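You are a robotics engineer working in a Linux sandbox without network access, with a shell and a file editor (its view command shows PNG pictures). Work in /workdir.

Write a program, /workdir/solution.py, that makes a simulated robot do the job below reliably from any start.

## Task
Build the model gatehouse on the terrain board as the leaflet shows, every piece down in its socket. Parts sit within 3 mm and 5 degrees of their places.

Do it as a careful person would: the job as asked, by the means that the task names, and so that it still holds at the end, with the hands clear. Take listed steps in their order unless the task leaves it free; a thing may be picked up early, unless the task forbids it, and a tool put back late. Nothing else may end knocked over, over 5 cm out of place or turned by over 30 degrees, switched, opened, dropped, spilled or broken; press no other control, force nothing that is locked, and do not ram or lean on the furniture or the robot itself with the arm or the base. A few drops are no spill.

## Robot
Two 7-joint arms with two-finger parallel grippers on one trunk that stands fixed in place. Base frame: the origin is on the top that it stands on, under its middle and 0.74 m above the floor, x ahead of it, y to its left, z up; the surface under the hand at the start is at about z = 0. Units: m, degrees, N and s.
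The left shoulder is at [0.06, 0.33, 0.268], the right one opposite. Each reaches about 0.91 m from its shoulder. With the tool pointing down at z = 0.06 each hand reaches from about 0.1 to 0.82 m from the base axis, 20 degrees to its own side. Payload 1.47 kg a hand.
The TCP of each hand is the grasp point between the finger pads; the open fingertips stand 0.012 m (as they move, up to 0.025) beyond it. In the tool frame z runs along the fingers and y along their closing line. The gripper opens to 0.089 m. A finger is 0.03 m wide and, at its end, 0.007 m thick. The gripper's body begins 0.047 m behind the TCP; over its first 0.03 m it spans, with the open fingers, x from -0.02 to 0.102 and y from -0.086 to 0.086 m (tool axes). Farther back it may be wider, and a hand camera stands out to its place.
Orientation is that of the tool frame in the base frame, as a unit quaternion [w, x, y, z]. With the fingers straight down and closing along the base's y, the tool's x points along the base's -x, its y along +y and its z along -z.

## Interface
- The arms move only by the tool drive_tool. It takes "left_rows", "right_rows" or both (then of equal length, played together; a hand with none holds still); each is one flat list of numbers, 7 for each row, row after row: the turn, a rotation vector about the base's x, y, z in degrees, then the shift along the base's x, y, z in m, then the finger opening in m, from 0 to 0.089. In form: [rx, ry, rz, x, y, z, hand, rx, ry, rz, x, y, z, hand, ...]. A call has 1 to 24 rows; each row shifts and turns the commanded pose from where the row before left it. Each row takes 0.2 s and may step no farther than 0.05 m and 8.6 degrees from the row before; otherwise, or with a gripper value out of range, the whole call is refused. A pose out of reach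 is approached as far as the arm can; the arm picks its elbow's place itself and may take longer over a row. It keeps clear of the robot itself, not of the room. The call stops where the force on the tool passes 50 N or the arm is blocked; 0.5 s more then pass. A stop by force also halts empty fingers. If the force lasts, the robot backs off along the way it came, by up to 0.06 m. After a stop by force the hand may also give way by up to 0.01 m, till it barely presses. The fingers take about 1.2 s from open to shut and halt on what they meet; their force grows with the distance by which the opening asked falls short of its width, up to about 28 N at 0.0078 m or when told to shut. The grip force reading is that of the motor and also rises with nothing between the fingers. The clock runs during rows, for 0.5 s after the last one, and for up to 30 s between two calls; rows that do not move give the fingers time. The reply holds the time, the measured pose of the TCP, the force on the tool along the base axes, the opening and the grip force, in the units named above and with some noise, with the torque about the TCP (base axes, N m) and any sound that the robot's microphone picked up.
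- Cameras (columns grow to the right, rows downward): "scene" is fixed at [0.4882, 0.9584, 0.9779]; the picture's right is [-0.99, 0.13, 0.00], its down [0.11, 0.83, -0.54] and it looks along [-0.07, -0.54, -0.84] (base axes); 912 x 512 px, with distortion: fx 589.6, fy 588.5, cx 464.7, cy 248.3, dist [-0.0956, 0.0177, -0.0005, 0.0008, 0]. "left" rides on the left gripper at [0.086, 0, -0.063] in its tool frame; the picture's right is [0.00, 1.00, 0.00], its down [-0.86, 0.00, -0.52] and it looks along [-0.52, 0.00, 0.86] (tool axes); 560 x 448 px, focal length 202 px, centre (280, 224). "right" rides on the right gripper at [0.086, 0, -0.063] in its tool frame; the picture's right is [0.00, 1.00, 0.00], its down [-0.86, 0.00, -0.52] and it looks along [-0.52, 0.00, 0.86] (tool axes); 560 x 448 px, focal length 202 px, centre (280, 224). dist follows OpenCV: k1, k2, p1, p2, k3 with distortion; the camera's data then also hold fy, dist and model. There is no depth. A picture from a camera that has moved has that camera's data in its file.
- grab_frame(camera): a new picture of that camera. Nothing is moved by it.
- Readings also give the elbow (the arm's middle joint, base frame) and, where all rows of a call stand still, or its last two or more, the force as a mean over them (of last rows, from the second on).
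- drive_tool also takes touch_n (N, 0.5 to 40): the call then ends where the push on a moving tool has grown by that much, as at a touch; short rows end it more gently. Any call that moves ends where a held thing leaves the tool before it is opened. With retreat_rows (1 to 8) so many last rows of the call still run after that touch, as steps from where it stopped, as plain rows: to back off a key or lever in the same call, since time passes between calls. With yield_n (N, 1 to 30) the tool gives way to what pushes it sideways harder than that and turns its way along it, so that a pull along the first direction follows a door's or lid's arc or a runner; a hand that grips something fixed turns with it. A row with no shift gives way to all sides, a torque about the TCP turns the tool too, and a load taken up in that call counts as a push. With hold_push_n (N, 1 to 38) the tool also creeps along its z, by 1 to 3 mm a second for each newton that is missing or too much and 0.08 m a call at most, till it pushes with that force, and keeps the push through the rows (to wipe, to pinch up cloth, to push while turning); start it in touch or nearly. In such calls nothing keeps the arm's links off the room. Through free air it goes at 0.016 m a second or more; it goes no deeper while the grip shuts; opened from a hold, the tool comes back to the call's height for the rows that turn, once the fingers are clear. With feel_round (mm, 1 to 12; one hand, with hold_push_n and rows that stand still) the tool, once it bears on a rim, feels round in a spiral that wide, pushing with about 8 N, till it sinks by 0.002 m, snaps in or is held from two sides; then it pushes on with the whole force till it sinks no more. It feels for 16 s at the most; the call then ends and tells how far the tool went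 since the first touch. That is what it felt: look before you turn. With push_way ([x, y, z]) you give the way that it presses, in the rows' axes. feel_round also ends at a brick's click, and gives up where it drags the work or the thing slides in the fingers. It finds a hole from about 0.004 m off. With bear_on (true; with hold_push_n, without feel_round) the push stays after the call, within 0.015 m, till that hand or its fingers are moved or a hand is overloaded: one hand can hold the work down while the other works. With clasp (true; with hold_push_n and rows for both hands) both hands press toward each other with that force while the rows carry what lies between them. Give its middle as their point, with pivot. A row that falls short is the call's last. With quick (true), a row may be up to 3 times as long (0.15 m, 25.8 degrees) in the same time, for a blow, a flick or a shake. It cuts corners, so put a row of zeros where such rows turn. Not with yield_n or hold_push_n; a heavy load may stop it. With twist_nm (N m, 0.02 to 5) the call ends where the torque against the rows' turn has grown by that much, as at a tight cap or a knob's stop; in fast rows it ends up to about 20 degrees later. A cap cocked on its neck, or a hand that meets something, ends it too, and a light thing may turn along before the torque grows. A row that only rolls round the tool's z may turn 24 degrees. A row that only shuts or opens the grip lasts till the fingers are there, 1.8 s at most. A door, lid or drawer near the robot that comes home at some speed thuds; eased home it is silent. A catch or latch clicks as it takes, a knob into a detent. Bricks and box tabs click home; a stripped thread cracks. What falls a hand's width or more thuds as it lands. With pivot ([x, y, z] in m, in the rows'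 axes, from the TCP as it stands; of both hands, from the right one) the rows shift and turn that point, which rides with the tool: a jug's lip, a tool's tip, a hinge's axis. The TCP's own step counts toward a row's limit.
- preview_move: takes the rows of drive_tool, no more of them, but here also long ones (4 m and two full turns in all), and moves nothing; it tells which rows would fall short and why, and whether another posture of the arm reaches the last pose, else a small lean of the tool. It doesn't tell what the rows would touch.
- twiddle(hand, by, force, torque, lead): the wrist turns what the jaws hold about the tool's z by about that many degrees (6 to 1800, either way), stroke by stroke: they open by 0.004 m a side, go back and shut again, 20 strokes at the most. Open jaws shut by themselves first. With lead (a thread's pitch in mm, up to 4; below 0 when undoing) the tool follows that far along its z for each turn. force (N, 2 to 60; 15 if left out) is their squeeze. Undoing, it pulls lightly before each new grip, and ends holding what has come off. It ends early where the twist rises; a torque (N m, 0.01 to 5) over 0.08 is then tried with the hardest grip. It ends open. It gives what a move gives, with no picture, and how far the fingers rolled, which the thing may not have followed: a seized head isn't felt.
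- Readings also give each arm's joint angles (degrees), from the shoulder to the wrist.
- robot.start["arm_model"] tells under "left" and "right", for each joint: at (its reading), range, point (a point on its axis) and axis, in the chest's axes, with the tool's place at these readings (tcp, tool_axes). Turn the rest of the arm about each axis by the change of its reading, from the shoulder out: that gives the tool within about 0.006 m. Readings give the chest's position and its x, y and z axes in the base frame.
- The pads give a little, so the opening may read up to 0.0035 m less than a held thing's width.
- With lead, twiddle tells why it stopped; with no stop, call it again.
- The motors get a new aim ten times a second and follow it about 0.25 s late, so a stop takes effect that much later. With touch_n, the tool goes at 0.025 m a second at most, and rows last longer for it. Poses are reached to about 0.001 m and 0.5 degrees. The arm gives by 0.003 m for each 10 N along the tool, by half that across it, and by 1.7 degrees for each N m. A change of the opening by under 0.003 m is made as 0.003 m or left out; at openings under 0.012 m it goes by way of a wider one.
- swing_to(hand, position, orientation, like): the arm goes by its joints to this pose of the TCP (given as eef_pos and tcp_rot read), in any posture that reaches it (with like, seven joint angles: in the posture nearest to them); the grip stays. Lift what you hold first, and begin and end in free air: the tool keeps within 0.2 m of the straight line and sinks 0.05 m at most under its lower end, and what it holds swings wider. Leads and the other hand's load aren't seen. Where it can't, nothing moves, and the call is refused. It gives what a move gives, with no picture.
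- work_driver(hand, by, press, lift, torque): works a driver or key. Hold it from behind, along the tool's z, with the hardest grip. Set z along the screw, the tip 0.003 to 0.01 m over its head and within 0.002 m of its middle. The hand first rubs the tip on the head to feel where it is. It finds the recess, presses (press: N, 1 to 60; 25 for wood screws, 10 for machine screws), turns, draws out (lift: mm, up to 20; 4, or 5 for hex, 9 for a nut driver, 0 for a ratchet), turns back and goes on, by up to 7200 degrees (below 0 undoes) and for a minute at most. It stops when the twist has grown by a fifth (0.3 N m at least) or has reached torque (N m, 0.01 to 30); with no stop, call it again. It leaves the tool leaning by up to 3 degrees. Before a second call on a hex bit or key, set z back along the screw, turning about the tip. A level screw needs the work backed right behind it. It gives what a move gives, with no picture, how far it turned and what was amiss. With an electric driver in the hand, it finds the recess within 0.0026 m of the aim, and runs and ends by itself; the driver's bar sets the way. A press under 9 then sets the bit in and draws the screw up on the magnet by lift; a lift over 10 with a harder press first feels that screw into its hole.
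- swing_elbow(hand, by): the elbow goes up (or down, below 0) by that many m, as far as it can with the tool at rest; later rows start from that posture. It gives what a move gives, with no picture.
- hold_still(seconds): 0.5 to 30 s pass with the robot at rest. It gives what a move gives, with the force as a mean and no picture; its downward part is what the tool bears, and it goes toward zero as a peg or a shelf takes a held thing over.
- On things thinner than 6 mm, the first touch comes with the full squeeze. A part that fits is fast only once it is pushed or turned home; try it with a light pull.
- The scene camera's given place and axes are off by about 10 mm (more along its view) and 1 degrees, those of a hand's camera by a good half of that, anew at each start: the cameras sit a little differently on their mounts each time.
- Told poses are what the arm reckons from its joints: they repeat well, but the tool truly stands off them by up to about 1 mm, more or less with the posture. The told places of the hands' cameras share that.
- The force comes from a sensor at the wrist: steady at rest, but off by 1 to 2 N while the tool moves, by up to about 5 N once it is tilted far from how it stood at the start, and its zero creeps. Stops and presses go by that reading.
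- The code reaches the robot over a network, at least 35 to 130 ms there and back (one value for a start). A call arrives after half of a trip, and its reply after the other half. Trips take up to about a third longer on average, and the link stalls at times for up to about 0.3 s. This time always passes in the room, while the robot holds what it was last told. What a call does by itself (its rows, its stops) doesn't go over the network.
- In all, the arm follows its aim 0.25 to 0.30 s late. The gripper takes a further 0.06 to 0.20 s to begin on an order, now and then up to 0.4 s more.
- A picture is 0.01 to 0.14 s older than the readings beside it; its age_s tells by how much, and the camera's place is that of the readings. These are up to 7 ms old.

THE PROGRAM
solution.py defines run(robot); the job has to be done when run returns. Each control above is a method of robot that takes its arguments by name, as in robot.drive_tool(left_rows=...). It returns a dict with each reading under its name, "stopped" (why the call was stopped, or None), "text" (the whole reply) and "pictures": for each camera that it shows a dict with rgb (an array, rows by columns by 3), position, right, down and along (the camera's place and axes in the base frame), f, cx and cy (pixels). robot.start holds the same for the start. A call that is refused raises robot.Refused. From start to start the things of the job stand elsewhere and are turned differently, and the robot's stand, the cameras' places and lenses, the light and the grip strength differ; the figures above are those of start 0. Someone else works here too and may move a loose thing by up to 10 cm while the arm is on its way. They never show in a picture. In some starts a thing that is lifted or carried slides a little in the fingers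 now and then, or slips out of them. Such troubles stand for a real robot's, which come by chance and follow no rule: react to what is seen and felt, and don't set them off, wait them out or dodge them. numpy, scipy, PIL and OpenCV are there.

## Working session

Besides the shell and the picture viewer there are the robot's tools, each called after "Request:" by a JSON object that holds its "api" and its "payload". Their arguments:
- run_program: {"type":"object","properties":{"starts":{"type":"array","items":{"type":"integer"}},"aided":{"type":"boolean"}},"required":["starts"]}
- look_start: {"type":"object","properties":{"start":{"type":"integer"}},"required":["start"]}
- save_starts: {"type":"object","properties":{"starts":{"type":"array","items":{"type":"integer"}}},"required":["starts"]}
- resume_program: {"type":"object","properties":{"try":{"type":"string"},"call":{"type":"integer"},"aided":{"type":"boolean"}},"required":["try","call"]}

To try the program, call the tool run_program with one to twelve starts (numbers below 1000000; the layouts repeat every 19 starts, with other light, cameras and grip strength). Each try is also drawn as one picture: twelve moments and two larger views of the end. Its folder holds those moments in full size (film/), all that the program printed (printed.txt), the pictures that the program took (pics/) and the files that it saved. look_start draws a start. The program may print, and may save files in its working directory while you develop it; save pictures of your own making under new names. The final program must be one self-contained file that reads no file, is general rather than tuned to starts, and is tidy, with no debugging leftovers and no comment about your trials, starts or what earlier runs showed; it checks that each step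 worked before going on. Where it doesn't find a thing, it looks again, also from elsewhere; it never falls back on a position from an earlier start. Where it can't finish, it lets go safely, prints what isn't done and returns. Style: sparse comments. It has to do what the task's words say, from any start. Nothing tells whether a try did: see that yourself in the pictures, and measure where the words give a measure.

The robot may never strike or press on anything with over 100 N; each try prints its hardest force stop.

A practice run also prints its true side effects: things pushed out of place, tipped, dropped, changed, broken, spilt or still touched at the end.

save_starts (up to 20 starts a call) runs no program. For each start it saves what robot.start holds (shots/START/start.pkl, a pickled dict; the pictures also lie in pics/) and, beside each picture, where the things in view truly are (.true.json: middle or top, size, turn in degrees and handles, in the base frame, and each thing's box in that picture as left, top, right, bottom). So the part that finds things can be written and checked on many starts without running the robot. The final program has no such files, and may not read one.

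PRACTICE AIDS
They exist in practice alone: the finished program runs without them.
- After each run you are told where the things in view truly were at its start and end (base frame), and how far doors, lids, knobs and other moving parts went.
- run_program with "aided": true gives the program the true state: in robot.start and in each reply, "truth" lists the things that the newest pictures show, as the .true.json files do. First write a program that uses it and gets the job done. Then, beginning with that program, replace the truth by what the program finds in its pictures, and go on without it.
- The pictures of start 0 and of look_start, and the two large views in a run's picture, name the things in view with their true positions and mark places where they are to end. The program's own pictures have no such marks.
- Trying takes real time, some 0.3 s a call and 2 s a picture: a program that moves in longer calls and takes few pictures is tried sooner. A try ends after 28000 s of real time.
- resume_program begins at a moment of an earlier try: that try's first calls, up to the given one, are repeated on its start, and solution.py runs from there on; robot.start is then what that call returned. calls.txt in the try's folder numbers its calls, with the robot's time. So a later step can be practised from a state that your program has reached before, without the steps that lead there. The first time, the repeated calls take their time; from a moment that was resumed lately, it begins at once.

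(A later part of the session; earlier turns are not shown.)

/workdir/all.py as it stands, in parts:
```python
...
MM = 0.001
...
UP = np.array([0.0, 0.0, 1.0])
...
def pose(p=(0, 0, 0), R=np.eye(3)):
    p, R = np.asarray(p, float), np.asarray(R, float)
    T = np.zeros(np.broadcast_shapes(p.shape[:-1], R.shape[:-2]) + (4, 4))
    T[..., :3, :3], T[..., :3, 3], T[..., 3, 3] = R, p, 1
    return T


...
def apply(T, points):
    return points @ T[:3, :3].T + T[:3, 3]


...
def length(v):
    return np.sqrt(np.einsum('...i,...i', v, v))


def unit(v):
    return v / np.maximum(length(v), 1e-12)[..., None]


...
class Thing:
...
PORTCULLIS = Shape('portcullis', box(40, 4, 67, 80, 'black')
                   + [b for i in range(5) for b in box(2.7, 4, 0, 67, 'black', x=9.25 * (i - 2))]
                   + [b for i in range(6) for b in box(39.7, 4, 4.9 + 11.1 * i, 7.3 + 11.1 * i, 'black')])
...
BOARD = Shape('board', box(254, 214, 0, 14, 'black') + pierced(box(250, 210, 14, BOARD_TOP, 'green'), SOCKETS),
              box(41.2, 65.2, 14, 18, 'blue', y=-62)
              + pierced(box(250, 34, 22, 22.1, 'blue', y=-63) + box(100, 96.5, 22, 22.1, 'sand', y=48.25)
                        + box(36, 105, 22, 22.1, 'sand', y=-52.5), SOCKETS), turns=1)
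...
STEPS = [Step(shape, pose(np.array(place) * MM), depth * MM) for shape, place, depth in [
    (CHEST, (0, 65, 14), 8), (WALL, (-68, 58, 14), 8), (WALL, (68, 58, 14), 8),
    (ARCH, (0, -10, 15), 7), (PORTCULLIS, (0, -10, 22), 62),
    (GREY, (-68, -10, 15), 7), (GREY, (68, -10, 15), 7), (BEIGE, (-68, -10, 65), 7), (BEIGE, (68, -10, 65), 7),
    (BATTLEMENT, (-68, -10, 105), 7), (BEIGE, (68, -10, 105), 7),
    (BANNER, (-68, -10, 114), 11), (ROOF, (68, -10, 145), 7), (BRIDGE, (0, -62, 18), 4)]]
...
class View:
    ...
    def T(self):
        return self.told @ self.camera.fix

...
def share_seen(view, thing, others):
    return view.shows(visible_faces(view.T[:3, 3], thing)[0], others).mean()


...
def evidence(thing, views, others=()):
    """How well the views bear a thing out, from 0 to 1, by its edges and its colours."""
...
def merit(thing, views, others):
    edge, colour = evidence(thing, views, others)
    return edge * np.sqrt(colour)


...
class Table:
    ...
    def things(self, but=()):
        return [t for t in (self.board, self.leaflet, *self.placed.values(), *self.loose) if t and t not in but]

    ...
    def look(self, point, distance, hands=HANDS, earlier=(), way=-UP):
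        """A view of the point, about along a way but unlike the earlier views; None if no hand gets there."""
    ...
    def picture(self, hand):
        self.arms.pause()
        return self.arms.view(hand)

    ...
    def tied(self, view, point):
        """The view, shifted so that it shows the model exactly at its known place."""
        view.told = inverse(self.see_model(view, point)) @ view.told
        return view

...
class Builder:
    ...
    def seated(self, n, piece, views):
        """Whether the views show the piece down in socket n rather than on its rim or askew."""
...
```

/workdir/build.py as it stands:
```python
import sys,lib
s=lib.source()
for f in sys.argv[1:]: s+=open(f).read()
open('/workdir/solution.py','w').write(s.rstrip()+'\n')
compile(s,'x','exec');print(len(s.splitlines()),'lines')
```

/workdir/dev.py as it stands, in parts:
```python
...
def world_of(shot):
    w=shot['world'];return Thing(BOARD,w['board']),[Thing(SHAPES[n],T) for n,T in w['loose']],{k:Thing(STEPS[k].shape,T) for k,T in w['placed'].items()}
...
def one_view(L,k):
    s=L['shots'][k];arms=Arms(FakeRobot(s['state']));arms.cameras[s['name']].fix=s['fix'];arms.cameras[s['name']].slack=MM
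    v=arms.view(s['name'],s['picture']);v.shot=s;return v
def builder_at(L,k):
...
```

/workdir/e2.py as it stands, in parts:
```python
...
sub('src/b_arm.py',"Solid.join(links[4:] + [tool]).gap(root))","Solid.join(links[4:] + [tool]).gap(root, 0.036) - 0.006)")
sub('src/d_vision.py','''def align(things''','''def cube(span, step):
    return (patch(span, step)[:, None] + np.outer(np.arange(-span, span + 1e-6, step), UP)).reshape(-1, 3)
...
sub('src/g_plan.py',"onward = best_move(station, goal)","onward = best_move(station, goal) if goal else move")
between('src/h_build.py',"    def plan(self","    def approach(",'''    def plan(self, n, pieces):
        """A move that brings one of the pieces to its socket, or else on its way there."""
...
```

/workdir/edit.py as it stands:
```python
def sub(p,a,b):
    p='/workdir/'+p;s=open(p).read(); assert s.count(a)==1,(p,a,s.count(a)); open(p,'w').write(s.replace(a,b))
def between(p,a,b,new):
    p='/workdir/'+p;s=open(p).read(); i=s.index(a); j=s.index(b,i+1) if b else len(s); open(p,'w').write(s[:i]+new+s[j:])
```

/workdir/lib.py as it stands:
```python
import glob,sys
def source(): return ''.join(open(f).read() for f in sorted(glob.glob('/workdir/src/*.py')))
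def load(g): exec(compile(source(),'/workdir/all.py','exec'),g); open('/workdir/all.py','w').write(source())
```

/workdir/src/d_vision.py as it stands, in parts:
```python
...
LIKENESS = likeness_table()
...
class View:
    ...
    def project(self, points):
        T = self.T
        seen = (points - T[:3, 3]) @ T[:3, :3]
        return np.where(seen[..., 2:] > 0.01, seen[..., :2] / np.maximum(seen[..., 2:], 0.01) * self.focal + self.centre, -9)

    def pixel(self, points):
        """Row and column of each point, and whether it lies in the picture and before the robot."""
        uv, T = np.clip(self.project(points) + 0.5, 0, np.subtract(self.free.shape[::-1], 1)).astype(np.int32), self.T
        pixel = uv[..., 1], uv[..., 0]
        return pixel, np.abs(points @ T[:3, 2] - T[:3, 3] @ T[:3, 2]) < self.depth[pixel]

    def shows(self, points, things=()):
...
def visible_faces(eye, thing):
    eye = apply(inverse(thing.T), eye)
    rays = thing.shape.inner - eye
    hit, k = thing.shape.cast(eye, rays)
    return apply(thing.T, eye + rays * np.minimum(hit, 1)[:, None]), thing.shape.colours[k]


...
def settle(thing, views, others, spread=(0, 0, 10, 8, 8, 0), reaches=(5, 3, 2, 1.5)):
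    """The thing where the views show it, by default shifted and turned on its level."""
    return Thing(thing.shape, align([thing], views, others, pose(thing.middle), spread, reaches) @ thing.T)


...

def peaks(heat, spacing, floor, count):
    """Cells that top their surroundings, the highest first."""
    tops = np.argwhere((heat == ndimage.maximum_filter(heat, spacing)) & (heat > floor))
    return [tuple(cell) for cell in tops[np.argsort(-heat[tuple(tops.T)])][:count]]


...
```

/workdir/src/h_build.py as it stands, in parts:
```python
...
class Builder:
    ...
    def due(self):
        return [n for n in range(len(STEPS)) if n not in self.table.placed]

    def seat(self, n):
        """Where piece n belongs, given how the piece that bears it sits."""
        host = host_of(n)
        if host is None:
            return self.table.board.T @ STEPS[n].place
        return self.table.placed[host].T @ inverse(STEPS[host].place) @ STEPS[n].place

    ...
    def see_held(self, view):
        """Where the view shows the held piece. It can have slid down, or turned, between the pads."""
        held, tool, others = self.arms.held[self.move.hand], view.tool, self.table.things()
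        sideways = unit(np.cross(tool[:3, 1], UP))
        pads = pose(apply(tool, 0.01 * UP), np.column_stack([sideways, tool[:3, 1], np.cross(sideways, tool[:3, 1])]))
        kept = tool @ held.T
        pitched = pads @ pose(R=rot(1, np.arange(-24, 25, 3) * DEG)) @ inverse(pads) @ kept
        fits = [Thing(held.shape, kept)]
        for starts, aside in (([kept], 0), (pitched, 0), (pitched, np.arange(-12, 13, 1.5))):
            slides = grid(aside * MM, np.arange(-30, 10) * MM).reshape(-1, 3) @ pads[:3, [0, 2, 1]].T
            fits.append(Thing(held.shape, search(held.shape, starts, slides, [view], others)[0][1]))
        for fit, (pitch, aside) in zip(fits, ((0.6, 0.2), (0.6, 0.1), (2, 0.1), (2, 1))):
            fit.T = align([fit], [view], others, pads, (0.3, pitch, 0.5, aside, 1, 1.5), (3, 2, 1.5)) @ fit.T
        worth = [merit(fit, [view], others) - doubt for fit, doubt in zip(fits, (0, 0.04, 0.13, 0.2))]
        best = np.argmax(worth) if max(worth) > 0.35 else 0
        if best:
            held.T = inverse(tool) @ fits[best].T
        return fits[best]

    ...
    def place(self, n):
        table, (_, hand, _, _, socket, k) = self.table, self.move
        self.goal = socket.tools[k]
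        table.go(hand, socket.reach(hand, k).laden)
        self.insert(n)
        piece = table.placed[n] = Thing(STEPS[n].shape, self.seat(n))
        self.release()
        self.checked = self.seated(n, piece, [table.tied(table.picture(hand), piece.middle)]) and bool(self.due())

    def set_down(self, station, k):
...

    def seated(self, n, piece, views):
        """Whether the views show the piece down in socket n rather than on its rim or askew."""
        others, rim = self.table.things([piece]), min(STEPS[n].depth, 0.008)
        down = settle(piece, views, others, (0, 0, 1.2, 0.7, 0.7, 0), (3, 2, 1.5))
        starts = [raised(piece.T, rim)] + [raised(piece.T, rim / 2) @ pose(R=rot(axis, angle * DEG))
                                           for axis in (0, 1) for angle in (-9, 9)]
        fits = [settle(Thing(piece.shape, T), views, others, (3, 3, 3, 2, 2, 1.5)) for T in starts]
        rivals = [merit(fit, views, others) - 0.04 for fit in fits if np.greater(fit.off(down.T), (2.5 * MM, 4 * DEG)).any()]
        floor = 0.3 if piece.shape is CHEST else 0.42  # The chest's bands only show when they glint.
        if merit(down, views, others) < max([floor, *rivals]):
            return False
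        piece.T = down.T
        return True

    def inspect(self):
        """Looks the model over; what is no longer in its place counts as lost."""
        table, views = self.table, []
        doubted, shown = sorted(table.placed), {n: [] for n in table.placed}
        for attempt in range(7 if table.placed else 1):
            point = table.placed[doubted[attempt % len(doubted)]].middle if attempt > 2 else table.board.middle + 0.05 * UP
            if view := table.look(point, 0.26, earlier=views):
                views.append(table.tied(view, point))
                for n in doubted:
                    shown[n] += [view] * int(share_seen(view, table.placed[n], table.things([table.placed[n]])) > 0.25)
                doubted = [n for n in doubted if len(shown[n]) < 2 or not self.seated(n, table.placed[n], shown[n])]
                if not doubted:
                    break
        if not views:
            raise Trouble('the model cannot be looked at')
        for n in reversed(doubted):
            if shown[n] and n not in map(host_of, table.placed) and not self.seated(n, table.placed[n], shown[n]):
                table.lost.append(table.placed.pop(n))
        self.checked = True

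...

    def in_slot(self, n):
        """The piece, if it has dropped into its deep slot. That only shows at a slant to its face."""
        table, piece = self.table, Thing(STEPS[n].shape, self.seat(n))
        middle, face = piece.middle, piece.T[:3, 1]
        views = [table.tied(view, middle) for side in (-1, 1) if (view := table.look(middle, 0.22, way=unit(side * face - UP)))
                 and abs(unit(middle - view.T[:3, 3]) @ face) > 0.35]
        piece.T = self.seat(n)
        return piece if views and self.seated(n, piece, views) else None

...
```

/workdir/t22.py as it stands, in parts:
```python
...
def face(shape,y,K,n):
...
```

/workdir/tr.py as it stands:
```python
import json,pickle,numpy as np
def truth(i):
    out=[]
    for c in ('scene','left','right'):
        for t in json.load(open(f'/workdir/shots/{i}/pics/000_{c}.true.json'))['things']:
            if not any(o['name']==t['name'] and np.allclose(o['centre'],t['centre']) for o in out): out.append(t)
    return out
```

```bash
cd /workdir && export OMP_NUM_THREADS=1 && cat > t52.py <<'E'
import pickle,numpy as np
R=pickle.load(open('held_stats.pkl','rb'));np.set_printoptions(precision=2,suppress=True,linewidth=200)
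D=np.array([0,.04,.13,.2])
from collections import Counter
def pick(w): return int(np.argmax(w)) if max(w)>.35 else 0
print(Counter(r['name'] for r in R))
for r in R:
    m=r['ev'][:,0]*np.sqrt(r['ev'][:,1]);a=pick(m-D);b=pick(m*np.minimum(1,r['cov']/.7)-D)
    bad=r['err'] and r['err'][a]>.003
    if a!=b or bad or (r['name']=='portcullis' and (a or r['cov'].min()<.6)):
        print(r['run'],r['k'],r['name'][:6],'old',a,'new',b,'m',m,'cov',r['cov'],'err',r['err'] and np.array(r['err'])*1000,'ang',np.degrees([o[1] for o in r['off']]).round(), 'BAD' if bad else '')
for n in set(r['name'] for r in R):
    m=np.array([r['ev'][0,0]*np.sqrt(r['ev'][0,1]) for r in R if r['name']==n and r['err'] and r['err'][0]<.0015])
    c=np.array([r['cov'][0] for r in R if r['name']==n and r['err'] and r['err'][0]<.0015])
    print(n,len(m),np.percentile(m,[0,5,25,50,75]),np.percentile(c,[0,5,25,50]))
E
python3 t52.py
```

```text
Counter({'gate arch': 434, 'beige storey': 183, 'curtain wall': 147, 'grey storey': 116, 'portcullis': 102, 'chest': 87, 'bridge': 82, 'battlement': 51, 'banner': 50, 'roof': 48})
025_start17 108 portcu old 0 new 0 m [0.65 0.53 0.57 0.59] cov [0.98 0.27 0.07 0.07] err [ 1.07 30.3  11.79 31.36] ang [ 0.  0.  9. 10.] 
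025_start17 109 portcu old 0 new 0 m [0.64 0.57 0.58 0.59] cov [1.   1.   0.28 0.28] err [ 1.53  2.12 13.06 13.08] ang [ 0.  0. 10.  9.] 
025_start17 110 portcu old 0 new 0 m [0.58 0.58 0.63 0.  ] cov [1.   1.   0.8  0.15] err [ 1.2   1.25  8.64 24.94] ang [0. 0. 8. 6.] 
029_start6 12 portcu old 0 new 0 m [0.67 0.66 0.66 0.66] cov [0.89 0.89 0.89 0.99] err [12.6  12.6  12.44  1.81] ang [0. 0. 1. 1.] BAD
029_start6 13 portcu old 0 new 0 m [0.61 0.61 0.62 0.59] cov [0.91 0.91 0.91 0.99] err [12.21 12.22 12.11  1.84] ang [0. 0. 1. 1.] BAD
029_start6 25 portcu old 0 new 0 m [0.65 0.67 0.51 0.45] cov [1.   1.   0.34 0.37] err [0.36 0.48 9.17 6.8 ] ang [ 0.  0. 25. 23.] 
029_start6 26 portcu old 0 new 0 m [0.58 0.61 0.43 0.45] cov [1.   1.   0.5  0.44] err [ 0.79  0.93 11.86  7.28] ang [ 0.  0. 24. 25.] 
029_start6 37 portcu old 0 new 0 m [0.62 0.5  0.47 0.73] cov [0.99 0.37 0.04 0.04] err [ 2.34 29.83 12.24 30.65] ang [ 0.  0. 13. 13.] 
029_start6 38 portcu old 0 new 0 m [0.61 0.62 0.44 0.73] cov [1.   1.   0.23 0.23] err [ 2.58  3.22 11.81 33.64] ang [ 0.  0. 13. 13.] 
029_start6 39 portcu old 0 new 0 m [0.61 0.61 0.6  0.  ] cov [1.   1.   0.87 0.26] err [ 2.5   2.49 12.54 24.56] ang [ 0.  0. 14.  6.] 
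030_start19 62 portcu old 1 new 1 m [0.43 0.68 0.57 0.53] cov [0.97 0.98 0.97 0.98] err [ 5.91  1.37  3.5  11.79] ang [0. 0. 3. 9.] 
030_start19 115 banner old 1 new 1 m [0.59 0.66 0.66 0.65] cov [1. 1. 1. 1.] err [1.86 3.45 3.48 1.13] ang [0. 0. 0. 0.] BAD
030_start19 116 banner old 0 new 0 m [0.66 0.65 0.65 0.67] cov [1. 1. 1. 1.] err [3.66 3.73 3.66 1.21] ang [0. 0. 0. 0.] BAD
030_start19 117 banner old 0 new 0 m [0.64 0.66 0.64 0.64] cov [1. 1. 1. 1.] err [3.58 3.1  3.2  1.68] ang [0. 0. 0. 0.] BAD
030_start22 392 chest old 0 new 0 m [0.56 0.46 0.54 0.53] cov [0.96 1.   0.85 0.88] err [ 3.66  6.3  11.65  3.84] ang [ 0.  0. 12.  9.] BAD
030_start22 393 chest old 0 new 0 m [0.54 0.44 0.47 0.45] cov [0.96 1.   0.74 0.74] err [ 3.35  6.37 11.5   6.19] ang [ 0.  0. 20.  9.] BAD
030_start22 394 chest old 0 new 0 m [0.6  0.51 0.47 0.47] cov [1.   1.   0.96 0.96] err [ 3.66  4.51 11.46 11.75] ang [ 0.  0. 24. 24.] BAD
030_start22 395 chest old 0 new 0 m [0.55 0.56 0.58 0.58] cov [1.   1.   0.97 0.97] err [3.4  3.95 8.28 8.32] ang [ 0.  0. 17. 17.] BAD
030_start22 396 chest old 1 new 1 m [0.55 0.6  0.51 0.51] cov [1.   1.   0.97 0.97] err [ 3.51  4.05 11.9  11.83] ang [ 0.  0. 24. 24.] BAD
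030_start22 397 chest old 0 new 0 m [0.56 0.56 0.63 0.51] cov [1.  1.  1.  0.9] err [3.45 3.72 0.67 9.8 ] ang [ 0.  0.  6. 24.] BAD
030_start22 398 chest old 0 new 0 m [0.57 0.57 0.67 0.53] cov [1.   1.   0.99 0.8 ] err [ 3.74  3.74  0.72 10.38] ang [ 0.  0.  8. 24.] BAD
030_start22 399 chest old 0 new 0 m [0.57 0.57 0.63 0.59] cov [1.  1.  1.  0.9] err [4.1  4.11 1.81 8.55] ang [ 0.  0.  6. 17.] BAD
030_start22 400 chest old 0 new 0 m [0.54 0.54 0.51 0.52] cov [1.   1.   0.96 0.96] err [ 3.63  3.84 14.87 14.97] ang [ 0.  0. 25. 25.] BAD
030_start22 401 chest old 0 new 0 m [0.58 0.56 0.5  0.5 ] cov [1.   1.   0.99 0.97] err [ 4.31  4.68 11.38 16.77] ang [ 0.  0. 14. 18.] BAD
030_start22 402 chest old 0 new 0 m [0.55 0.52 0.48 0.67] cov [1.   1.   0.97 1.  ] err [ 4.04  4.44 14.03  4.74] ang [ 0.  0. 21. 12.] BAD
030_start22 403 chest old 0 new 0 m [0.58 0.58 0.64 0.64] cov [1. 1. 1. 1.] err [4.41 3.14 1.01 1.01] ang [0. 0. 6. 6.] BAD
030_start22 437 gate a old 0 new 0 m [0.79 0.79 0.79 0.81] cov [1. 1. 1. 1.] err [3.21 3.21 3.21 1.57] ang [0. 0. 0. 0.] BAD
030_start22 439 gate a old 0 new 0 m [0.8  0.8  0.79 0.81] cov [1. 1. 1. 1.] err [3.6  3.6  3.63 2.26] ang [0. 0. 0. 0.] BAD
030_start22 444 gate a old 0 new 0 m [0.78 0.78 0.8  0.8 ] cov [1. 1. 1. 1.] err [3.14 3.13 3.14 2.35] ang [0. 0. 0. 1.] BAD
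030_start22 446 gate a old 1 new 1 m [0.44 0.69 0.65 0.76] cov [1. 1. 1. 1.] err [7.6  4.78 1.45 1.95] ang [0. 0. 6. 0.] BAD
030_start22 447 gate a old 0 new 0 m [0.62 0.62 0.58 0.65] cov [1. 1. 1. 1.] err [4.02 4.05 1.78 0.86] ang [0. 0. 3. 0.] BAD
030_start22 672 gate a old 0 new 0 m [0.72 0.73 0.73 0.77] cov [1. 1. 1. 1.] err [3.29 3.31 3.32 1.26] ang [0. 0. 0. 0.] BAD
030_start22 692 gate a old 0 new 0 m [0.62 0.65 0.66 0.67] cov [1. 1. 1. 1.] err [3.28 1.71 3.43 2.8 ] ang [0. 0. 1. 2.] BAD
030_start22 696 gate a old 0 new 0 m [0.5  0.45 0.61 0.67] cov [1.   1.   0.97 0.98] err [4.01 9.85 6.23 2.79] ang [0. 0. 9. 9.] BAD
030_start22 697 gate a old 0 new 0 m [0.53 0.54 0.55 0.66] cov [1. 1. 1. 1.] err [5.14 5.16 8.92 1.01] ang [ 0.  0. 10. 11.] BAD
030_start22 698 gate a old 0 new 0 m [0.5  0.51 0.59 0.66] cov [1.   1.   0.95 0.97] err [6.69 6.8  5.37 2.32] ang [ 0.  0. 19. 14.] BAD
030_start22 699 gate a old 1 new 1 m [0.45 0.5  0.56 0.64] cov [1. 1. 1. 1.] err [ 6.44  5.23 10.21  2.45] ang [ 0.  0. 13. 14.] BAD
030_start22 700 gate a old 0 new 0 m [0.51 0.51 0.61 0.64] cov [1.   1.   0.92 0.92] err [6.27 6.22 5.55 6.42] ang [ 0.  0. 25. 25.] BAD
030_start22 701 gate a old 2 new 2 m [0.4  0.5  0.62 0.64] cov [1.   1.   0.94 0.94] err [7.08 2.9  6.06 3.99] ang [ 0.  0. 24. 24.] BAD
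030_start22 702 gate a old 0 new 0 m [0.62 0.62 0.63 0.63] cov [1. 1. 1. 1.] err [6.04 5.17 5.6  4.98] ang [0. 0. 1. 0.] BAD
030_start22 703 gate a old 0 new 0 m [0.61 0.61 0.62 0.65] cov [0.97 0.97 0.97 1.  ] err [5.76 5.06 5.03 5.65] ang [0. 0. 0. 5.] BAD
030_start22 704 gate a old 0 new 0 m [0.48 0.37 0.61 0.66] cov [0.98 0.98 1.   1.  ] err [ 7.53 16.22  6.77  2.99] ang [0. 0. 9. 3.] BAD
030_start22 705 gate a old 3 new 3 m [0.46 0.39 0.48 0.67] cov [0.95 0.97 1.   1.  ] err [ 7.85 19.97 10.28  4.09] ang [0. 0. 8. 2.] BAD
030_start22 706 gate a old 0 new 0 m [0.55 0.41 0.65 0.63] cov [1. 1. 1. 1.] err [ 4.9  11.39  1.57  6.37] ang [0. 0. 5. 0.] BAD
030_start22 707 gate a old 0 new 0 m [0.53 0.53 0.64 0.65] cov [1. 1. 1. 1.] err [5.22 5.22 3.02 3.19] ang [0. 0. 6. 6.] BAD
030_start22 708 gate a old 0 new 0 m [0.59 0.62 0.55 0.66] cov [1.   0.98 1.   1.  ] err [6.74 4.64 4.66 7.38] ang [ 0.  0. 10.  0.] BAD
030_start22 709 gate a old 0 new 0 m [0.58 0.61 0.62 0.66] cov [1. 1. 1. 1.] err [6.73 5.81 3.28 6.82] ang [ 0.  0. 11.  0.] BAD
030_start22 710 gate a old 0 new 0 m [0.58 0.5  0.52 0.66] cov [0.97 0.97 1.   1.  ] err [6.91 9.27 7.03 9.4 ] ang [ 0.  0. 10.  2.] BAD
030_start22 711 gate a old 1 new 1 m [0.53 0.59 0.6  0.65] cov [1. 1. 1. 1.] err [6.92 4.45 2.08 6.43] ang [ 0.  0. 10.  0.] BAD
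030_start22 712 gate a old 0 new 0 m [0.62 0.56 0.6  0.68] cov [0.98 0.98 1.   1.  ] err [4.16 4.96 5.61 5.88] ang [0. 0. 9. 0.] BAD
030_start22 713 gate a old 0 new 0 m [0.62 0.58 0.64 0.65] cov [1. 1. 1. 1.] err [4.08 6.79 2.67 4.52] ang [0. 0. 9. 3.] BAD
030_start22 714 gate a old 0 new 0 m [0.62 0.57 0.61 0.66] cov [1. 1. 1. 1.] err [4.6  7.88 3.41 5.4 ] ang [ 0.  0. 10.  4.] BAD
030_start22 715 gate a old 0 new 0 m [0.58 0.6  0.64 0.63] cov [0.97 0.97 1.   1.  ] err [4.21 2.9  3.48 9.58] ang [0. 0. 9. 2.] BAD
030_start22 716 gate a old 0 new 0 m [0.56 0.6  0.6  0.6 ] cov [0.97 1.   1.   1.  ] err [ 4.39  9.39 11.56 11.55] ang [0. 0. 2. 2.] BAD
030_start22 717 gate a old 0 new 0 m [0.58 0.56 0.55 0.65] cov [1.   0.98 1.   1.  ] err [3.97 7.4  6.06 6.83] ang [0. 0. 9. 0.] BAD
030_start22 738 gate a old 1 new 1 m [0.53 0.62 0.56 0.72] cov [1. 1. 1. 1.] err [2.79 3.24 5.07 3.94] ang [0. 0. 6. 6.] BAD
030_start22 739 gate a old 0 new 0 m [0.64 0.64 0.6  0.72] cov [1. 1. 1. 1.] err [3.24 3.08 4.06 1.76] ang [0. 0. 9. 3.] BAD
030_start22 740 gate a old 1 new 1 m [0.53 0.62 0.66 0.75] cov [1.   1.   0.94 1.  ] err [2.45 3.8  3.14 1.  ] ang [0. 0. 6. 3.] BAD
030_start22 741 gate a old 1 new 1 m [0.49 0.59 0.63 0.63] cov [1. 1. 1. 1.] err [3.63 4.45 3.63 2.75] ang [0. 0. 9. 9.] BAD
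030_start22 743 gate a old 1 new 1 m [0.68 0.75 0.77 0.76] cov [1. 1. 1. 1.] err [3.15 3.08 3.05 0.77] ang [0. 1. 1. 1.] BAD
030_start22 745 gate a old 1 new 1 m [0.54 0.64 0.67 0.69] cov [1. 1. 1. 1.] err [3.1  3.26 3.47 1.14] ang [0. 0. 2. 0.] BAD
030_start22 746 gate a old 0 new 0 m [0.6  0.6  0.6  0.71] cov [0.93 1.   1.   1.  ] err [3.29 3.71 4.91 2.61] ang [0. 0. 3. 0.] BAD
030_start22 747 gate a old 0 new 0 m [0.62 0.65 0.67 0.68] cov [1. 1. 1. 1.] err [3.37 3.95 3.75 1.01] ang [0. 0. 3. 3.] BAD
030_start22 748 gate a old 1 new 1 m [0.48 0.58 0.58 0.68] cov [1. 1. 1. 1.] err [3.28 4.41 4.44 0.56] ang [0. 0. 0. 6.] BAD
030_start22 749 gate a old 1 new 1 m [0.54 0.63 0.69 0.69] cov [0.99 1.   1.   1.  ] err [4.53 5.25 5.43 2.45] ang [0. 0. 9. 3.] BAD
030_start22 750 gate a old 2 new 2 m [0.48 0.56 0.67 0.66] cov [1. 1. 1. 1.] err [4.28 6.03 5.95 4.06] ang [0. 0. 3. 3.] BAD
030_start22 751 gate a old 0 new 0 m [0.66 0.67 0.66 0.76] cov [1. 1. 1. 1.] err [5.47 5.46 4.45 2.09] ang [0. 0. 9. 8.] BAD
030_start25 86 portcu old 0 new 0 m [0.7  0.74 0.79 0.74] cov [1.   1.   1.   0.27] err [ 1.15  1.7   0.66 31.68] ang [ 1.  1.  3. 19.] 
030_start25 87 portcu old 0 new 0 m [0.68 0.7  0.77 0.59] cov [1.   1.   1.   0.28] err [ 0.91  1.09  0.41 21.56] ang [ 1.  1.  3. 24.] 
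030_start25 88 portcu old 0 new 0 m [0.71 0.7  0.65 0.53] cov [1.   1.   0.04 0.01] err [ 0.77  1.12 18.41 25.6 ] ang [ 1.  1. 24. 24.] 
030_start25 89 portcu old 0 new 0 m [0.74 0.76 0.78 0.75] cov [1.   1.   1.   0.25] err [1.13 0.82 1.03 9.36] ang [ 1.  1.  2. 25.] 
034_start44 59 portcu old 2 new 0 m [0.69 0.71 0.83 0.89] cov [1.   1.   0.14 0.14] err [ 2.95  0.41 16.66 36.17] ang [ 1.  1. 25. 25.] BAD
034_start44 60 portcu old 3 new 3 m [0.43 0.47 0.78 0.86] cov [1. 1. 1. 1.] err [17.11 17.31 38.76 38.54] ang [0. 0. 3. 2.] BAD
034_start44 61 portcu old 0 new 0 m [0.88 0.88 0.88 0.88] cov [1. 1. 1. 1.] err [38.23 39.94 39.94 39.99] ang [0. 0. 0. 0.] BAD
034_start44 62 portcu old 0 new 0 m [0.86 0.87 0.87 0.87] cov [1. 1. 1. 1.] err [38.28 33.15 33.16 33.07] ang [0. 0. 0. 0.] BAD
portcullis 88 [0.57 0.65 0.73 0.79 0.83] [0.98 1.   1.   1.  ]
grey storey 105 [0.65 0.69 0.74 0.8  0.83] [1. 1. 1. 1.]
bridge 67 [0.   0.47 0.6  0.67 0.75] [0.99 1.   1.   1.  ]
roof 34 [0.42 0.57 0.69 0.73 0.77] [1. 1. 1. 1.]
chest 62 [0.5  0.55 0.63 0.67 0.68] [0.99 1.   1.   1.  ]
gate arch 324 [0.49 0.6  0.67 0.74 0.8 ] [0.92 1.   1.   1.  ]
curtain wall 137 [0.63 0.67 0.73 0.76 0.79] [0.98 1.   1.   1.  ]
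banner 39 [0.46 0.55 0.63 0.66 0.72] [1. 1. 1. 1.]
beige storey 161 [0.62 0.72 0.78 0.82 0.84] [1. 1. 1. 1.]
battlement 47 [0.61 0.72 0.8  0.82 0.83] [1. 1. 1. 1.]
```

```bash
cd /workdir && export OMP_NUM_THREADS=1 && cat > t52.py <<'E'
import pickle,numpy as np
R=pickle.load(open('held_stats.pkl','rb'));np.set_printoptions(precision=2,suppress=True,linewidth=200)
D=np.array([0,.04,.13,.2])
def pick(w): return int(np.argmax(w)) if max(w)>.35 else 0
for r in R:
    m=r['ev'][:,0]*np.sqrt(r['ev'][:,1]);a=pick(m-D);b=pick(m*r['cov']-D)
    if a!=b:
        print(r['run'],r['k'],r['name'][:6],'old',a,'new',b,'m',m,'cov',r['cov'],'err',r['err'] and np.array(r['err'])*1000,'ang',np.degrees([o[1] for o in r['off']]).round())
print('-- unaided by injection: choices other than kept')
for r in R:
    m=r['ev'][:,0]*np.sqrt(r['ev'][:,1]);b=pick(m*r['cov']-D)
    if b and r['run'][:3] in('033','034'):
        print(r['run'],r['k'],r['name'][:6],'new',b,'m',m,'cov',r['cov'],'err',r['err'] and np.array(r['err'])*1000,'ang',np.degrees([o[1] for o in r['off']]).round())
E
python3 t52.py; cat t47.py; cat edit.py; cat n.sh
```

```text
030_start22 701 gate a old 2 new 1 m [0.4  0.5  0.62 0.64] cov [1.   1.   0.94 0.94] err [7.08 2.9  6.06 3.99] ang [ 0.  0. 24. 24.]
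030_start22 704 gate a old 0 new 2 m [0.48 0.37 0.61 0.66] cov [0.98 0.98 1.   1.  ] err [ 7.53 16.22  6.77  2.99] ang [0. 0. 9. 3.]
030_start22 716 gate a old 0 new 1 m [0.56 0.6  0.6  0.6 ] cov [0.97 1.   1.   1.  ] err [ 4.39  9.39 11.56 11.55] ang [0. 0. 2. 2.]
030_start22 746 gate a old 0 new 1 m [0.6  0.6  0.6  0.71] cov [0.93 1.   1.   1.  ] err [3.29 3.71 4.91 2.61] ang [0. 0. 3. 0.]
034_start44 59 portcu old 2 new 0 m [0.69 0.71 0.83 0.89] cov [1.   1.   0.14 0.14] err [ 2.95  0.41 16.66 36.17] ang [ 1.  1. 25. 25.]
-- unaided by injection: choices other than kept
033_start45 35 chest new 1 m [0.5  0.64 0.55 0.56] cov [1.   1.   1.   0.98] err [ 1.39  1.39  9.77 14.03] ang [ 0.  0. 21.  6.]
033_start45 54 gate a new 2 m [0.53 0.73 0.84 0.73] cov [1.   0.99 0.99 0.99] err [6.5  0.74 0.21 1.47] ang [0. 1. 2. 1.]
033_start45 126 banner new 1 m [0.56 0.61 0.6  0.6 ] cov [1. 1. 1. 1.] err [0.68 0.91 0.86 1.08] ang [0. 0. 0. 0.]
033_start45 132 roof new 1 m [0.4  0.7  0.61 0.61] cov [1.   1.   0.98 0.98] err [5.46 1.33 5.99 5.86] ang [ 0.  0. 11. 11.]
033_start54 107 roof new 1 m [0.42 0.72 0.71 0.71] cov [1. 1. 1. 1.] err [0.53 1.4  1.18 1.31] ang [0. 0. 1. 0.]
033_start56 68 grey s new 2 m [0.52 0.58 0.73 0.7 ] cov [1. 1. 1. 1.] err [1.71 0.64 1.4  1.84] ang [0. 0. 5. 5.]
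033_start56 124 roof new 1 m [0.48 0.66 0.61 0.6 ] cov [1. 1. 1. 1.] err [0.5  0.7  1.34 1.14] ang [0. 1. 8. 8.]
034_start39 94 beige  new 3 m [0.58 0.61 0.68 0.87] cov [0.99 0.99 0.99 1.  ] err [6.88 5.22 5.62 0.58] ang [0. 0. 1. 7.]
034_start39 99 beige  new 3 m [0.54 0.48 0.6  0.84] cov [0.99 1.   0.99 1.  ] err [9.94 8.57 9.65 0.91] ang [0. 0. 5. 0.]
034_start39 106 beige  new 3 m [0.44 0.48 0.52 0.81] cov [1.   1.   0.99 1.  ] err [10.01  8.5  11.1   1.01] ang [0. 0. 5. 0.]
034_start39 116 beige  new 3 m [0.48 0.59 0.57 0.76] cov [1. 1. 1. 1.] err [10.38  8.95 10.55  1.26] ang [0. 1. 7. 1.]
034_start40 30 chest new 1 m [0.62 0.67 0.68 0.68] cov [1. 1. 1. 1.] err [1.46 1.4  1.69 1.44] ang [0. 0. 1. 1.]
034_start41 32 chest new 2 m [0.55 0.55 0.72 0.6 ] cov [1. 1. 1. 1.] err [1.05 0.98 1.46 4.11] ang [0. 0. 4. 2.]
034_start41 94 beige  new 1 m [0.38 0.64 0.71 0.72] cov [1. 1. 1. 1.] err [4.88 0.54 0.63 0.54] ang [0. 0. 1. 2.]
034_start41 99 banner new 1 m [0.74 0.78 0.78 0.78] cov [1. 1. 1. 1.] err [0.32 1.03 1.02 0.79] ang [0. 0. 0. 0.]
034_start44 47 curtai new 1 m [0.7  0.75 0.75 0.83] cov [1. 1. 1. 1.] err [0.54 0.86 0.86 0.89] ang [0. 0. 0. 0.]
034_start44 60 portcu new 3 m [0.43 0.47 0.78 0.86] cov [1. 1. 1. 1.] err [17.11 17.31 38.76 38.54] ang [0. 0. 3. 2.]
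034_start44 101 beige  new 1 m [0.41 0.76 0.61 0.71] cov [1. 1. 1. 1.] err [2.67 0.18 0.85 2.1 ] ang [0. 0. 3. 3.]
from dev import *
R=pickle.load(open('seat_stats.pkl','rb'))
import collections
by=collections.defaultdict(list)
for r in R:
    if r[2]==4: by[r[0]].append(r)
out=[]
from dev import _pload
for run,rs in by.items():
    L=_pload(open(f'runs/{run}/log.pkl','rb'))
    for _,k,n,pres,e,c in rs:
        s=L['shots'][k];eye=np.array(s['picture']['position']);B=s['world']['board'];m=apply(B@STEPS[4].place,PORTCULLIS.middle)
        w=unit(m-eye)@B[:3,:3];out.append((pres,w[1],length(m-eye),e,c,e*c**.5,len(s['world']['placed'])))
out=np.array(out)
for pres in (0,1):
    for lo,hi in ((-1,-.5),(-.5,-.35),(-.35,-.2),(-.2,.2),(.2,.35),(.35,.5),(.5,1)):
        o=out[(out[:,0]==pres)&(out[:,1]>lo)&(out[:,1]<=hi)]
        if len(o): print(pres,lo,hi,len(o),np.percentile(o[:,5],[0,10,50,90,100]).round(2))
def sub(p,a,b):
    p='/workdir/'+p;s=open(p).read(); assert s.count(a)==1,(p,a,s.count(a)); open(p,'w').write(s.replace(a,b))
def between(p,a,b,new):
    p='/workdir/'+p;s=open(p).read(); i=s.index(a); j=s.index(b,i+1) if b else len(s); open(p,'w').write(s[:i]+new+s[j:])
#!/bin/bash
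# short notes: n.sh run from to
sed -n "/^STEP $2 /,/^STEP $3 /p" runs/$1/notes.txt | grep -v -e "model moved" -e "drive.*[0-9] $" | sed -e 's/ F \[.*\] w/ w/' -e 's/curtain //' | awk '/picture/{p=$2;next}{print (p?"#" p:"") $0;p=""}' | cut -c1-${4:-150}
```

```bash
cd /workdir && export OMP_NUM_THREADS=1 && python3 t47.py && cat > t53.py <<'E'
from dev import *
L=pickle.load(open('runs/034_start44/log.pkl','rb'))
for k in range(63,len(L['shots'])):
    s=L['shots'][k];B,loose,placed=world_of(s)
    if 4 not in placed: continue
    v=one_view(L,k);p=placed[4];others=[B,*loose,*[x for n,x in placed.items() if n!=4]]
    sh=share_seen(v,p,others)
    if sh<.1 or length(p.middle-v.T[:3,3])>.4: continue
    b=builder_at(L,k)
    try: b.table.tied(v,p.middle)
    except Trouble: continue
    p=b.table.placed[4];ok=b.seated(4,p,[v])
    print(k,'share %.2f'%sh,'obl %.2f'%(unit(p.middle-v.T[:3,3])@p.T[:3,1]),'dist %.2f'%length(p.middle-v.T[:3,3]),ok,np.round(evidence(p,[v],others),2),len(placed))
E
python3 t53.py; ./n.sh 034_start44 4 5; ./n.sh 034_start44 13 99
```

```text
0 -1 -0.5 22 [0.17 0.19 0.22 0.24 0.26]
0 -0.5 -0.35 14 [0.14 0.16 0.18 0.2  0.22]
0 -0.35 -0.2 2 [0.16 0.18 0.26 0.35 0.37]
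0 -0.2 0.2 109 [0.2  0.28 0.43 0.64 0.75]
0 0.2 0.35 3 [0.31 0.31 0.33 0.34 0.34]
0 0.35 0.5 11 [0.19 0.2  0.21 0.24 0.24]
0 0.5 1 3 [0.24 0.24 0.25 0.27 0.28]
1 -1 -0.5 72 [0.45 0.52 0.61 0.68 0.74]
1 -0.5 -0.35 23 [0.47 0.53 0.57 0.62 0.64]
1 -0.35 -0.2 3 [0.46 0.49 0.58 0.68 0.71]
1 -0.2 0.2 141 [0.38 0.57 0.7  0.84 0.91]
1 0.2 0.35 4 [0.58 0.59 0.62 0.64 0.65]
1 0.35 0.5 8 [0.53 0.55 0.57 0.67 0.69]
1 0.5 1 25 [0.51 0.55 0.64 0.71 0.71]
63 share 0.70 obl 0.08 dist 0.20 False [0.46 0.72] 5
64 share 1.00 obl -0.02 dist 0.26 True [0.92 0.74] 5
65 share 0.62 obl -0.06 dist 0.26 False [0.62 0.41] 5
66 share 0.40 obl 0.40 dist 0.25 False [0.45 0.59] 5
69 share 0.65 obl -0.03 dist 0.20 False [0.19 0.86] 5
70 share 0.30 obl -0.04 dist 0.14 False [0.42 0.23] 5
71 share 0.17 obl -0.05 dist 0.14 False [0.58 0.25] 5
72 share 0.10 obl -0.04 dist 0.13 False [0.6  0.32] 5
73 share 0.55 obl -0.01 dist 0.17 False [0.52 0.24] 6
76 share 0.47 obl 0.02 dist 0.24 False [0.24 0.79] 6
77 share 0.22 obl 0.03 dist 0.20 False [0.43 0.36] 6
79 share 0.40 obl 0.02 dist 0.23 True [0.66 0.59] 7
82 share 1.00 obl 0.04 dist 0.15 True [0.64 0.72] 7
83 share 1.00 obl 0.05 dist 0.11 False [0.6  0.72] 7
84 share 1.00 obl 0.05 dist 0.10 False [0.62 0.66] 7
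85 share 1.00 obl 0.04 dist 0.15 True [0.64 0.74] 8
86 share 0.13 obl 0.61 dist 0.28 False [0.42 0.73] 8
88 share 0.53 obl 0.03 dist 0.21 False [0.1  0.54] 8
89 share 0.50 obl 0.03 dist 0.18 False [0.21 0.83] 8
90 share 0.45 obl 0.03 dist 0.18 False [0.29 0.75] 8
91 share 0.48 obl 0.02 dist 0.21 True [0.78 0.5 ] 9
94 share 0.38 obl 0.39 dist 0.19 False [0.32 0.56] 9
95 share 0.38 obl 0.42 dist 0.18 False [0.42 0.58] 9
96 share 0.37 obl 0.44 dist 0.17 False [0.42 0.58] 9
97 share 0.37 obl 0.37 dist 0.20 False [0.44 0.51] 10
100 share 0.88 obl -0.03 dist 0.15 False [0.53 0.6 ] 10
101 share 0.88 obl -0.04 dist 0.14 False [0.62 0.64] 10
102 share 0.82 obl -0.05 dist 0.13 False [0.52 0.62] 10
103 share 0.83 obl -0.03 dist 0.18 False [0.63 0.61] 11
106 share 0.60 obl 0.11 dist 0.25 False [0.53 0.69] 11
107 share 0.50 obl 0.13 dist 0.23 True [0.63 0.67] 11
108 share 0.50 obl 0.13 dist 0.21 True [0.53 0.67] 11
109 share 0.88 obl 0.02 dist 0.27 True [0.9 0.5] 12
116 share 0.37 obl -0.58 dist 0.28 False [0.43 0.5 ] 13
118 share 0.40 obl -0.56 dist 0.31 False [0.44 0.52] 13
119 share 0.43 obl -0.64 dist 0.27 False [0.38 0.54] 13
120 share 0.48 obl -0.87 dist 0.30 False [0.38 0.64] 13
122 share 0.43 obl 0.21 dist 0.25 True [0.53 0.77] 13
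123 share 0.38 obl -0.32 dist 0.26 False [0.44 0.42] 13
124 share 0.12 obl -0.30 dist 0.25 False [0.45 0.58] 13
125 share 0.43 obl -0.12 dist 0.30 False [0.52 0.5 ] 13
126 share 0.42 obl 0.52 dist 0.30 False [0.48 0.78] 13
128 share 0.38 obl 0.24 dist 0.25 True [0.54 0.76] 13
131 share 0.45 obl 0.57 dist 0.26 False [0.38 0.85] 13
132 share 0.47 obl 0.97 dist 0.15 True [0.58 0.57] 13
133 share 0.37 obl 0.99 dist 0.15 True [0.6  0.59] 13
134 share 0.45 obl 0.61 dist 0.26 False [0.43 0.85] 14
135 share 0.65 obl 0.10 dist 0.25 False [0.61 0.65] 14
136 share 0.35 obl -0.28 dist 0.25 False [0.5  0.42] 14
137 share 0.43 obl 0.21 dist 0.25 True [0.53 0.8 ] 14
138 share 0.35 obl -0.21 dist 0.30 False [0.55 0.36] 14
140 share 0.47 obl 0.71 dist 0.22 False [0.47 0.86] 14
141 share 0.47 obl -0.73 dist 0.25 False [0.36 0.65] 14
STEP 4 portcullis t=388 left cost 5.2 at [0.21, 0.3, 0.04] grasp [-0.0, -14.3, 89.0] z [0.0, 0.26, -0.97] final True
#57  sees portcullis True [-1.4, -0.2, 0.0] -1.8 0.47
#58  sees portcullis True [-0.1, -0.4, 0.0] 2.0 0.55
#59  held SLID [4.6, -0.0, -0.5] [0.0, -24.7, -0.0] ev [0.87, 0.9] true-fit [15.0, -0.2, 7.2] zspan 1.0
#60  held SLID [-19.0, 0.0, 22.8] [0.0, -1.9, -0.0] ev [0.93, 0.89]
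#61  held kept [0.0, -0.0, -0.1] [0.0, 0.1, -0.0] ev [0.93, 0.89]
#62  held kept [0.1, -0.0, -0.2] [0.1, -0.1, -0.1] ev [0.92, 0.89] true-fit [-5.6, 0.4, 8.3] zspan -11.0
#63  seated 4 False views 1 merit 0.39
#65  seated 0 False views 2 merit 0.45
  seated 1 True views 2 merit 0.74
  seated 2 True views 2 merit 0.71
  seated 3 True views 2 merit 0.72
  seated 4 True views 2 merit 0.62
#66  seated 0 True views 3 merit 0.49
  done inspect
STEP 5 grey storey t=458 left cost 1.9 at [0.5, -0.18, 0.03] grasp [0.0, 28.0, 48.2] z [0.0, 0.0, -1.0] final True
STEP 13 bridge t=786 right cost 2.8 at [0.48, -0.04, 0.01] grasp [0.0, -20.0, 33.8] z [0.0, 0.0, -1.0] final True
#116  sees bridge True [0.5, -0.5, 0.0] -0.3 0.83
#117  sees bridge False [0.0, 0.0, 0.0] 0.0 0.08
! take Trouble the bridge is not where it was
#121  study bridge [0.48, -0.09, 0.008] -> 0.93 [0.48, -0.09, 0.008] cpu 119
  FOUND bridge [0.48, -0.09, 0.008] up [0.0, 0.0, 1.0]
#123  seated 0 True views 2 merit 0.73
  seated 1 True views 2 merit 0.83
  seated 2 True views 2 merit 0.76
  seated 3 True views 2 merit 0.69
  seated 4 False views 2 merit 0.39
  seated 9 True views 2 merit 0.79
  seated 11 True views 2 merit 0.72
  seated 12 True views 2 merit 0.81
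#124  seated 4 False views 2 merit 0.37
#125  seated 4 False views 3 merit 0.40
#126  seated 4 False views 4 merit 0.40
  seated 7 True views 2 merit 0.78
  seated 8 True views 2 merit 0.73
  seated 10 True views 2 merit 0.69
#127  seated 4 False views 4 merit 0.42
  seated 6 True views 2 merit 0.77
#128  seated 4 True views 5 merit 0.43
  done inspect
STEP 13 bridge t=866 right cost 2.7 at [0.48, -0.09, 0.01] grasp [0.0, 2.3, 37.0] z [-0.0, -0.26, -0.97] final True
#129  sees bridge True [-0.1, -0.3, 0.0] 0.1 0.88
#130  sees bridge True [0.2, 0.2, 0.0] -0.1 0.87
#131  held kept [-0.0, -0.2, -0.1] [-0.0, 0.4, -0.0] ev [0.82, 0.66] true-fit [0.4, 0.3, -0.7] zspan 1.0
#132  held kept [0.0, -0.1, 0.0] [0.0, 0.2, 0.2] ev [0.85, 0.58] true-fit [0.1, 0.4, -0.6] zspan 1.0
  drive [0.5, 0.4, -11.1] miss [-0.2, -0.3, 1.9] [0.0, -0.2, -0.1] w 40.0 TOUCH
#133  held kept [-0.0, -0.1, 0.1] [0.0, 0.4, 0.0] ev [0.78, 0.59] true-fit [0.4, 0.2, -0.8] zspan 0.0
#134  seated 13 True views 1 merit 0.78
#136  seated 0 True views 2 merit 0.66
  seated 1 True views 2 merit 0.85
  seated 2 True views 2 merit 0.78
  seated 3 True views 2 merit 0.59
  seated 4 False views 2 merit 0.40
  seated 9 True views 2 merit 0.85
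  seated 11 True views 2 merit 0.73
  seated 12 True views 2 merit 0.77
  seated 13 True views 2 merit 0.79
#137  seated 4 False views 3 merit 0.45
#138  seated 4 False views 4 merit 0.43
#139  seated 4 False views 4 merit 0.44
  seated 8 True views 2 merit 0.77
  seated 10 True views 2 merit 0.74
#140  seated 4 True views 5 merit 0.44
  seated 6 True views 2 merit 0.73
#141  seated 5 True views 2 merit 0.66
  seated 7 True views 2 merit 0.82
  done inspect
```

```bash
cd /workdir && export OMP_NUM_THREADS=1 && python3 - <<'E'
from edit import *
sub('src/d_vision.py','''def peaks(heat,''','''def coverage(fits, view, others):
    """For each fit, how much it covers of what the rival fits show to have the thing's colour."""
    outlines = [ConvexHull(view.project(apply(fit.T, fit.shape.corners))).equations for fit in fits]
    missed = []
    for fit in fits:
        points, colours = visible_faces(view.T[:3, 3], fit)
        like = LIKENESS[colours, view.codes[view.pixel(points)[0]]] * view.shows(points, others)
        missed.append([np.mean(like * ((view.project(points) @ sides[:, :2].T + sides[:, 2]).max(1) > 2)) for sides in outlines])
    return 1 - np.max(missed, 0)


def peaks(heat,''')
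sub('src/h_build.py','''        worth = [merit(fit, [view], others) - doubt for fit, doubt in zip(fits, (0, 0.04, 0.13, 0.2))]
''','''        worth = np.minimum(coverage(fits, view, others) / 0.8, 1) * [merit(fit, [view], others) for fit in fits]
        worth -= (0, 0.04, 0.13, 0.2)
''')
sub('src/h_build.py','''        self.checked = self.seated(n, piece, [table.tied(table.picture(hand), piece.middle)]) and bool(self.due())
''','''        view = table.tied(table.picture(hand), piece.middle)
        self.checked = self.tells(view, piece) and self.seated(n, piece, [view]) and bool(self.due())
''')
sub('src/h_build.py','''    def seated(self, n, piece, views):
        """Whether the views show the piece down in socket n rather than on its rim or askew."""
''','''    def tells(self, view, piece):
        """Whether the view can tell how a piece sits. The portcullis only shows that at a slant to its face."""
        slant = abs(unit(piece.middle - view.T[:3, 3]) @ piece.T[:3, 1])
        return share_seen(view, piece, self.table.things([piece])) > 0.25 and (piece.shape is not PORTCULLIS or 0.35 < slant < 0.9)

    def seated(self, n, piece, views):
        """Whether the views show the piece down in socket n rather than on its rim, askew or beside it."""
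''')
sub('src/h_build.py','''        fits = [settle(Thing(piece.shape, T), views, others, (3, 3, 3, 2, 2, 1.5)) for T in starts]
''','''        if piece.shape is PORTCULLIS:
            starts += [piece.T @ pose((0, y * MM, 0)) for y in (-19, -14, 14, 19)]
        fits = [settle(Thing(piece.shape, T), views, others, (3, 3, 3, 2, 2, 1.5)) for T in starts]
''')
between('src/h_build.py','    def inspect(self):','        if not views:','''    def look_at(self, thing, side, earlier=()):
        point = thing.middle + 0.05 * UP * (thing.shape is BOARD)
        view = self.table.look(point, 0.25, earlier=earlier, way=unit(side * thing.T[:3, 1] * (thing.shape is PORTCULLIS) - UP))
        return view and self.table.tied(view, point)

    def inspect(self):
        """Looks the model over; what is no longer in its place counts as lost."""
        table, views = self.table, []
        doubted, shown = sorted(table.placed), {n: [] for n in table.placed}
        for attempt in range(8 if table.placed else 1):
            thing = table.placed[doubted[attempt % len(doubted)]] if attempt > 2 else table.board
            if view := self.look_at(thing, (-1) ** attempt, views):
                views.append(view)
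                for n in doubted:
                    shown[n] += [view] * int(self.tells(view, table.placed[n]))
                doubted = [n for n in doubted if len(shown[n]) < 2 or not self.seated(n, table.placed[n], shown[n])]
                if not doubted:
                    break
''')
between('src/h_build.py','    def in_slot(self, n):','        piece.T = self.seat(n)\n        return piece if','''    def in_slot(self, n):
        """The piece, if it has dropped into its deep slot."""
        piece = Thing(STEPS[n].shape, self.seat(n))
        views = [view for side in (-1, 1) if (view := self.look_at(piece, side)) and self.tells(view, piece)]
''')
E
python3 build.py && cat lib.py && cat > t54.py <<'E'
from dev import *
import glob,collections
out=[]
for d in sorted(glob.glob('runs/03[34]*')):
    L=pickle.load(open(d+'/log.pkl','rb'));prev=set()
    for k,s in enumerate(L['shots']):
        if not s['world'] or s['world']['board'] is None: continue
        B,loose,placed=world_of(s);new=set(placed)-prev;prev=set(placed)
        if not new and 4 not in placed: continue
        v=one_view(L,k);b=builder_at(L,k)
        for n in new:
            if not b.tells(v,b.table.placed[n]): print(d,k,'not telling after',n,round(share_seen(v,b.table.placed[n],b.table.things([b.table.placed[n]])),2))
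        if 4 in placed and b.tells(v,b.table.placed[4]) and length(placed[4].middle-v.T[:3,3])<.32 and not s['held'][s['name']]:
            try: b.table.tied(v,placed[4].middle)
            except Trouble: continue
            ok=b.seated(4,b.table.placed[4],[v]);out.append((d[5:],ok))
print(sorted(collections.Counter(out).items()))
E
timeout 560 python3 t54.py
```

```text
2027 lines
import glob,sys
def source(): return ''.join(open(f).read() for f in sorted(glob.glob('/workdir/src/*.py')))
def load(g): exec(compile(source(),'/workdir/all.py','exec'),g); open('/workdir/all.py','w').write(source())
runs/034_start44 63 not telling after 4 0.7
[(('033_start38', True), 8), (('033_start45', True), 16), (('033_start48', True), 5), (('033_start49', False), 1), (('033_start49', True), 7), (('033_start54', True), 3), (('033_start56', True), 8), (('034_start39', True), 8), (('034_start40', True), 3), (('034_start41', True), 10), (('034_start42', True), 7), (('034_start43', True), 8), (('034_start44', False), 10)]
```

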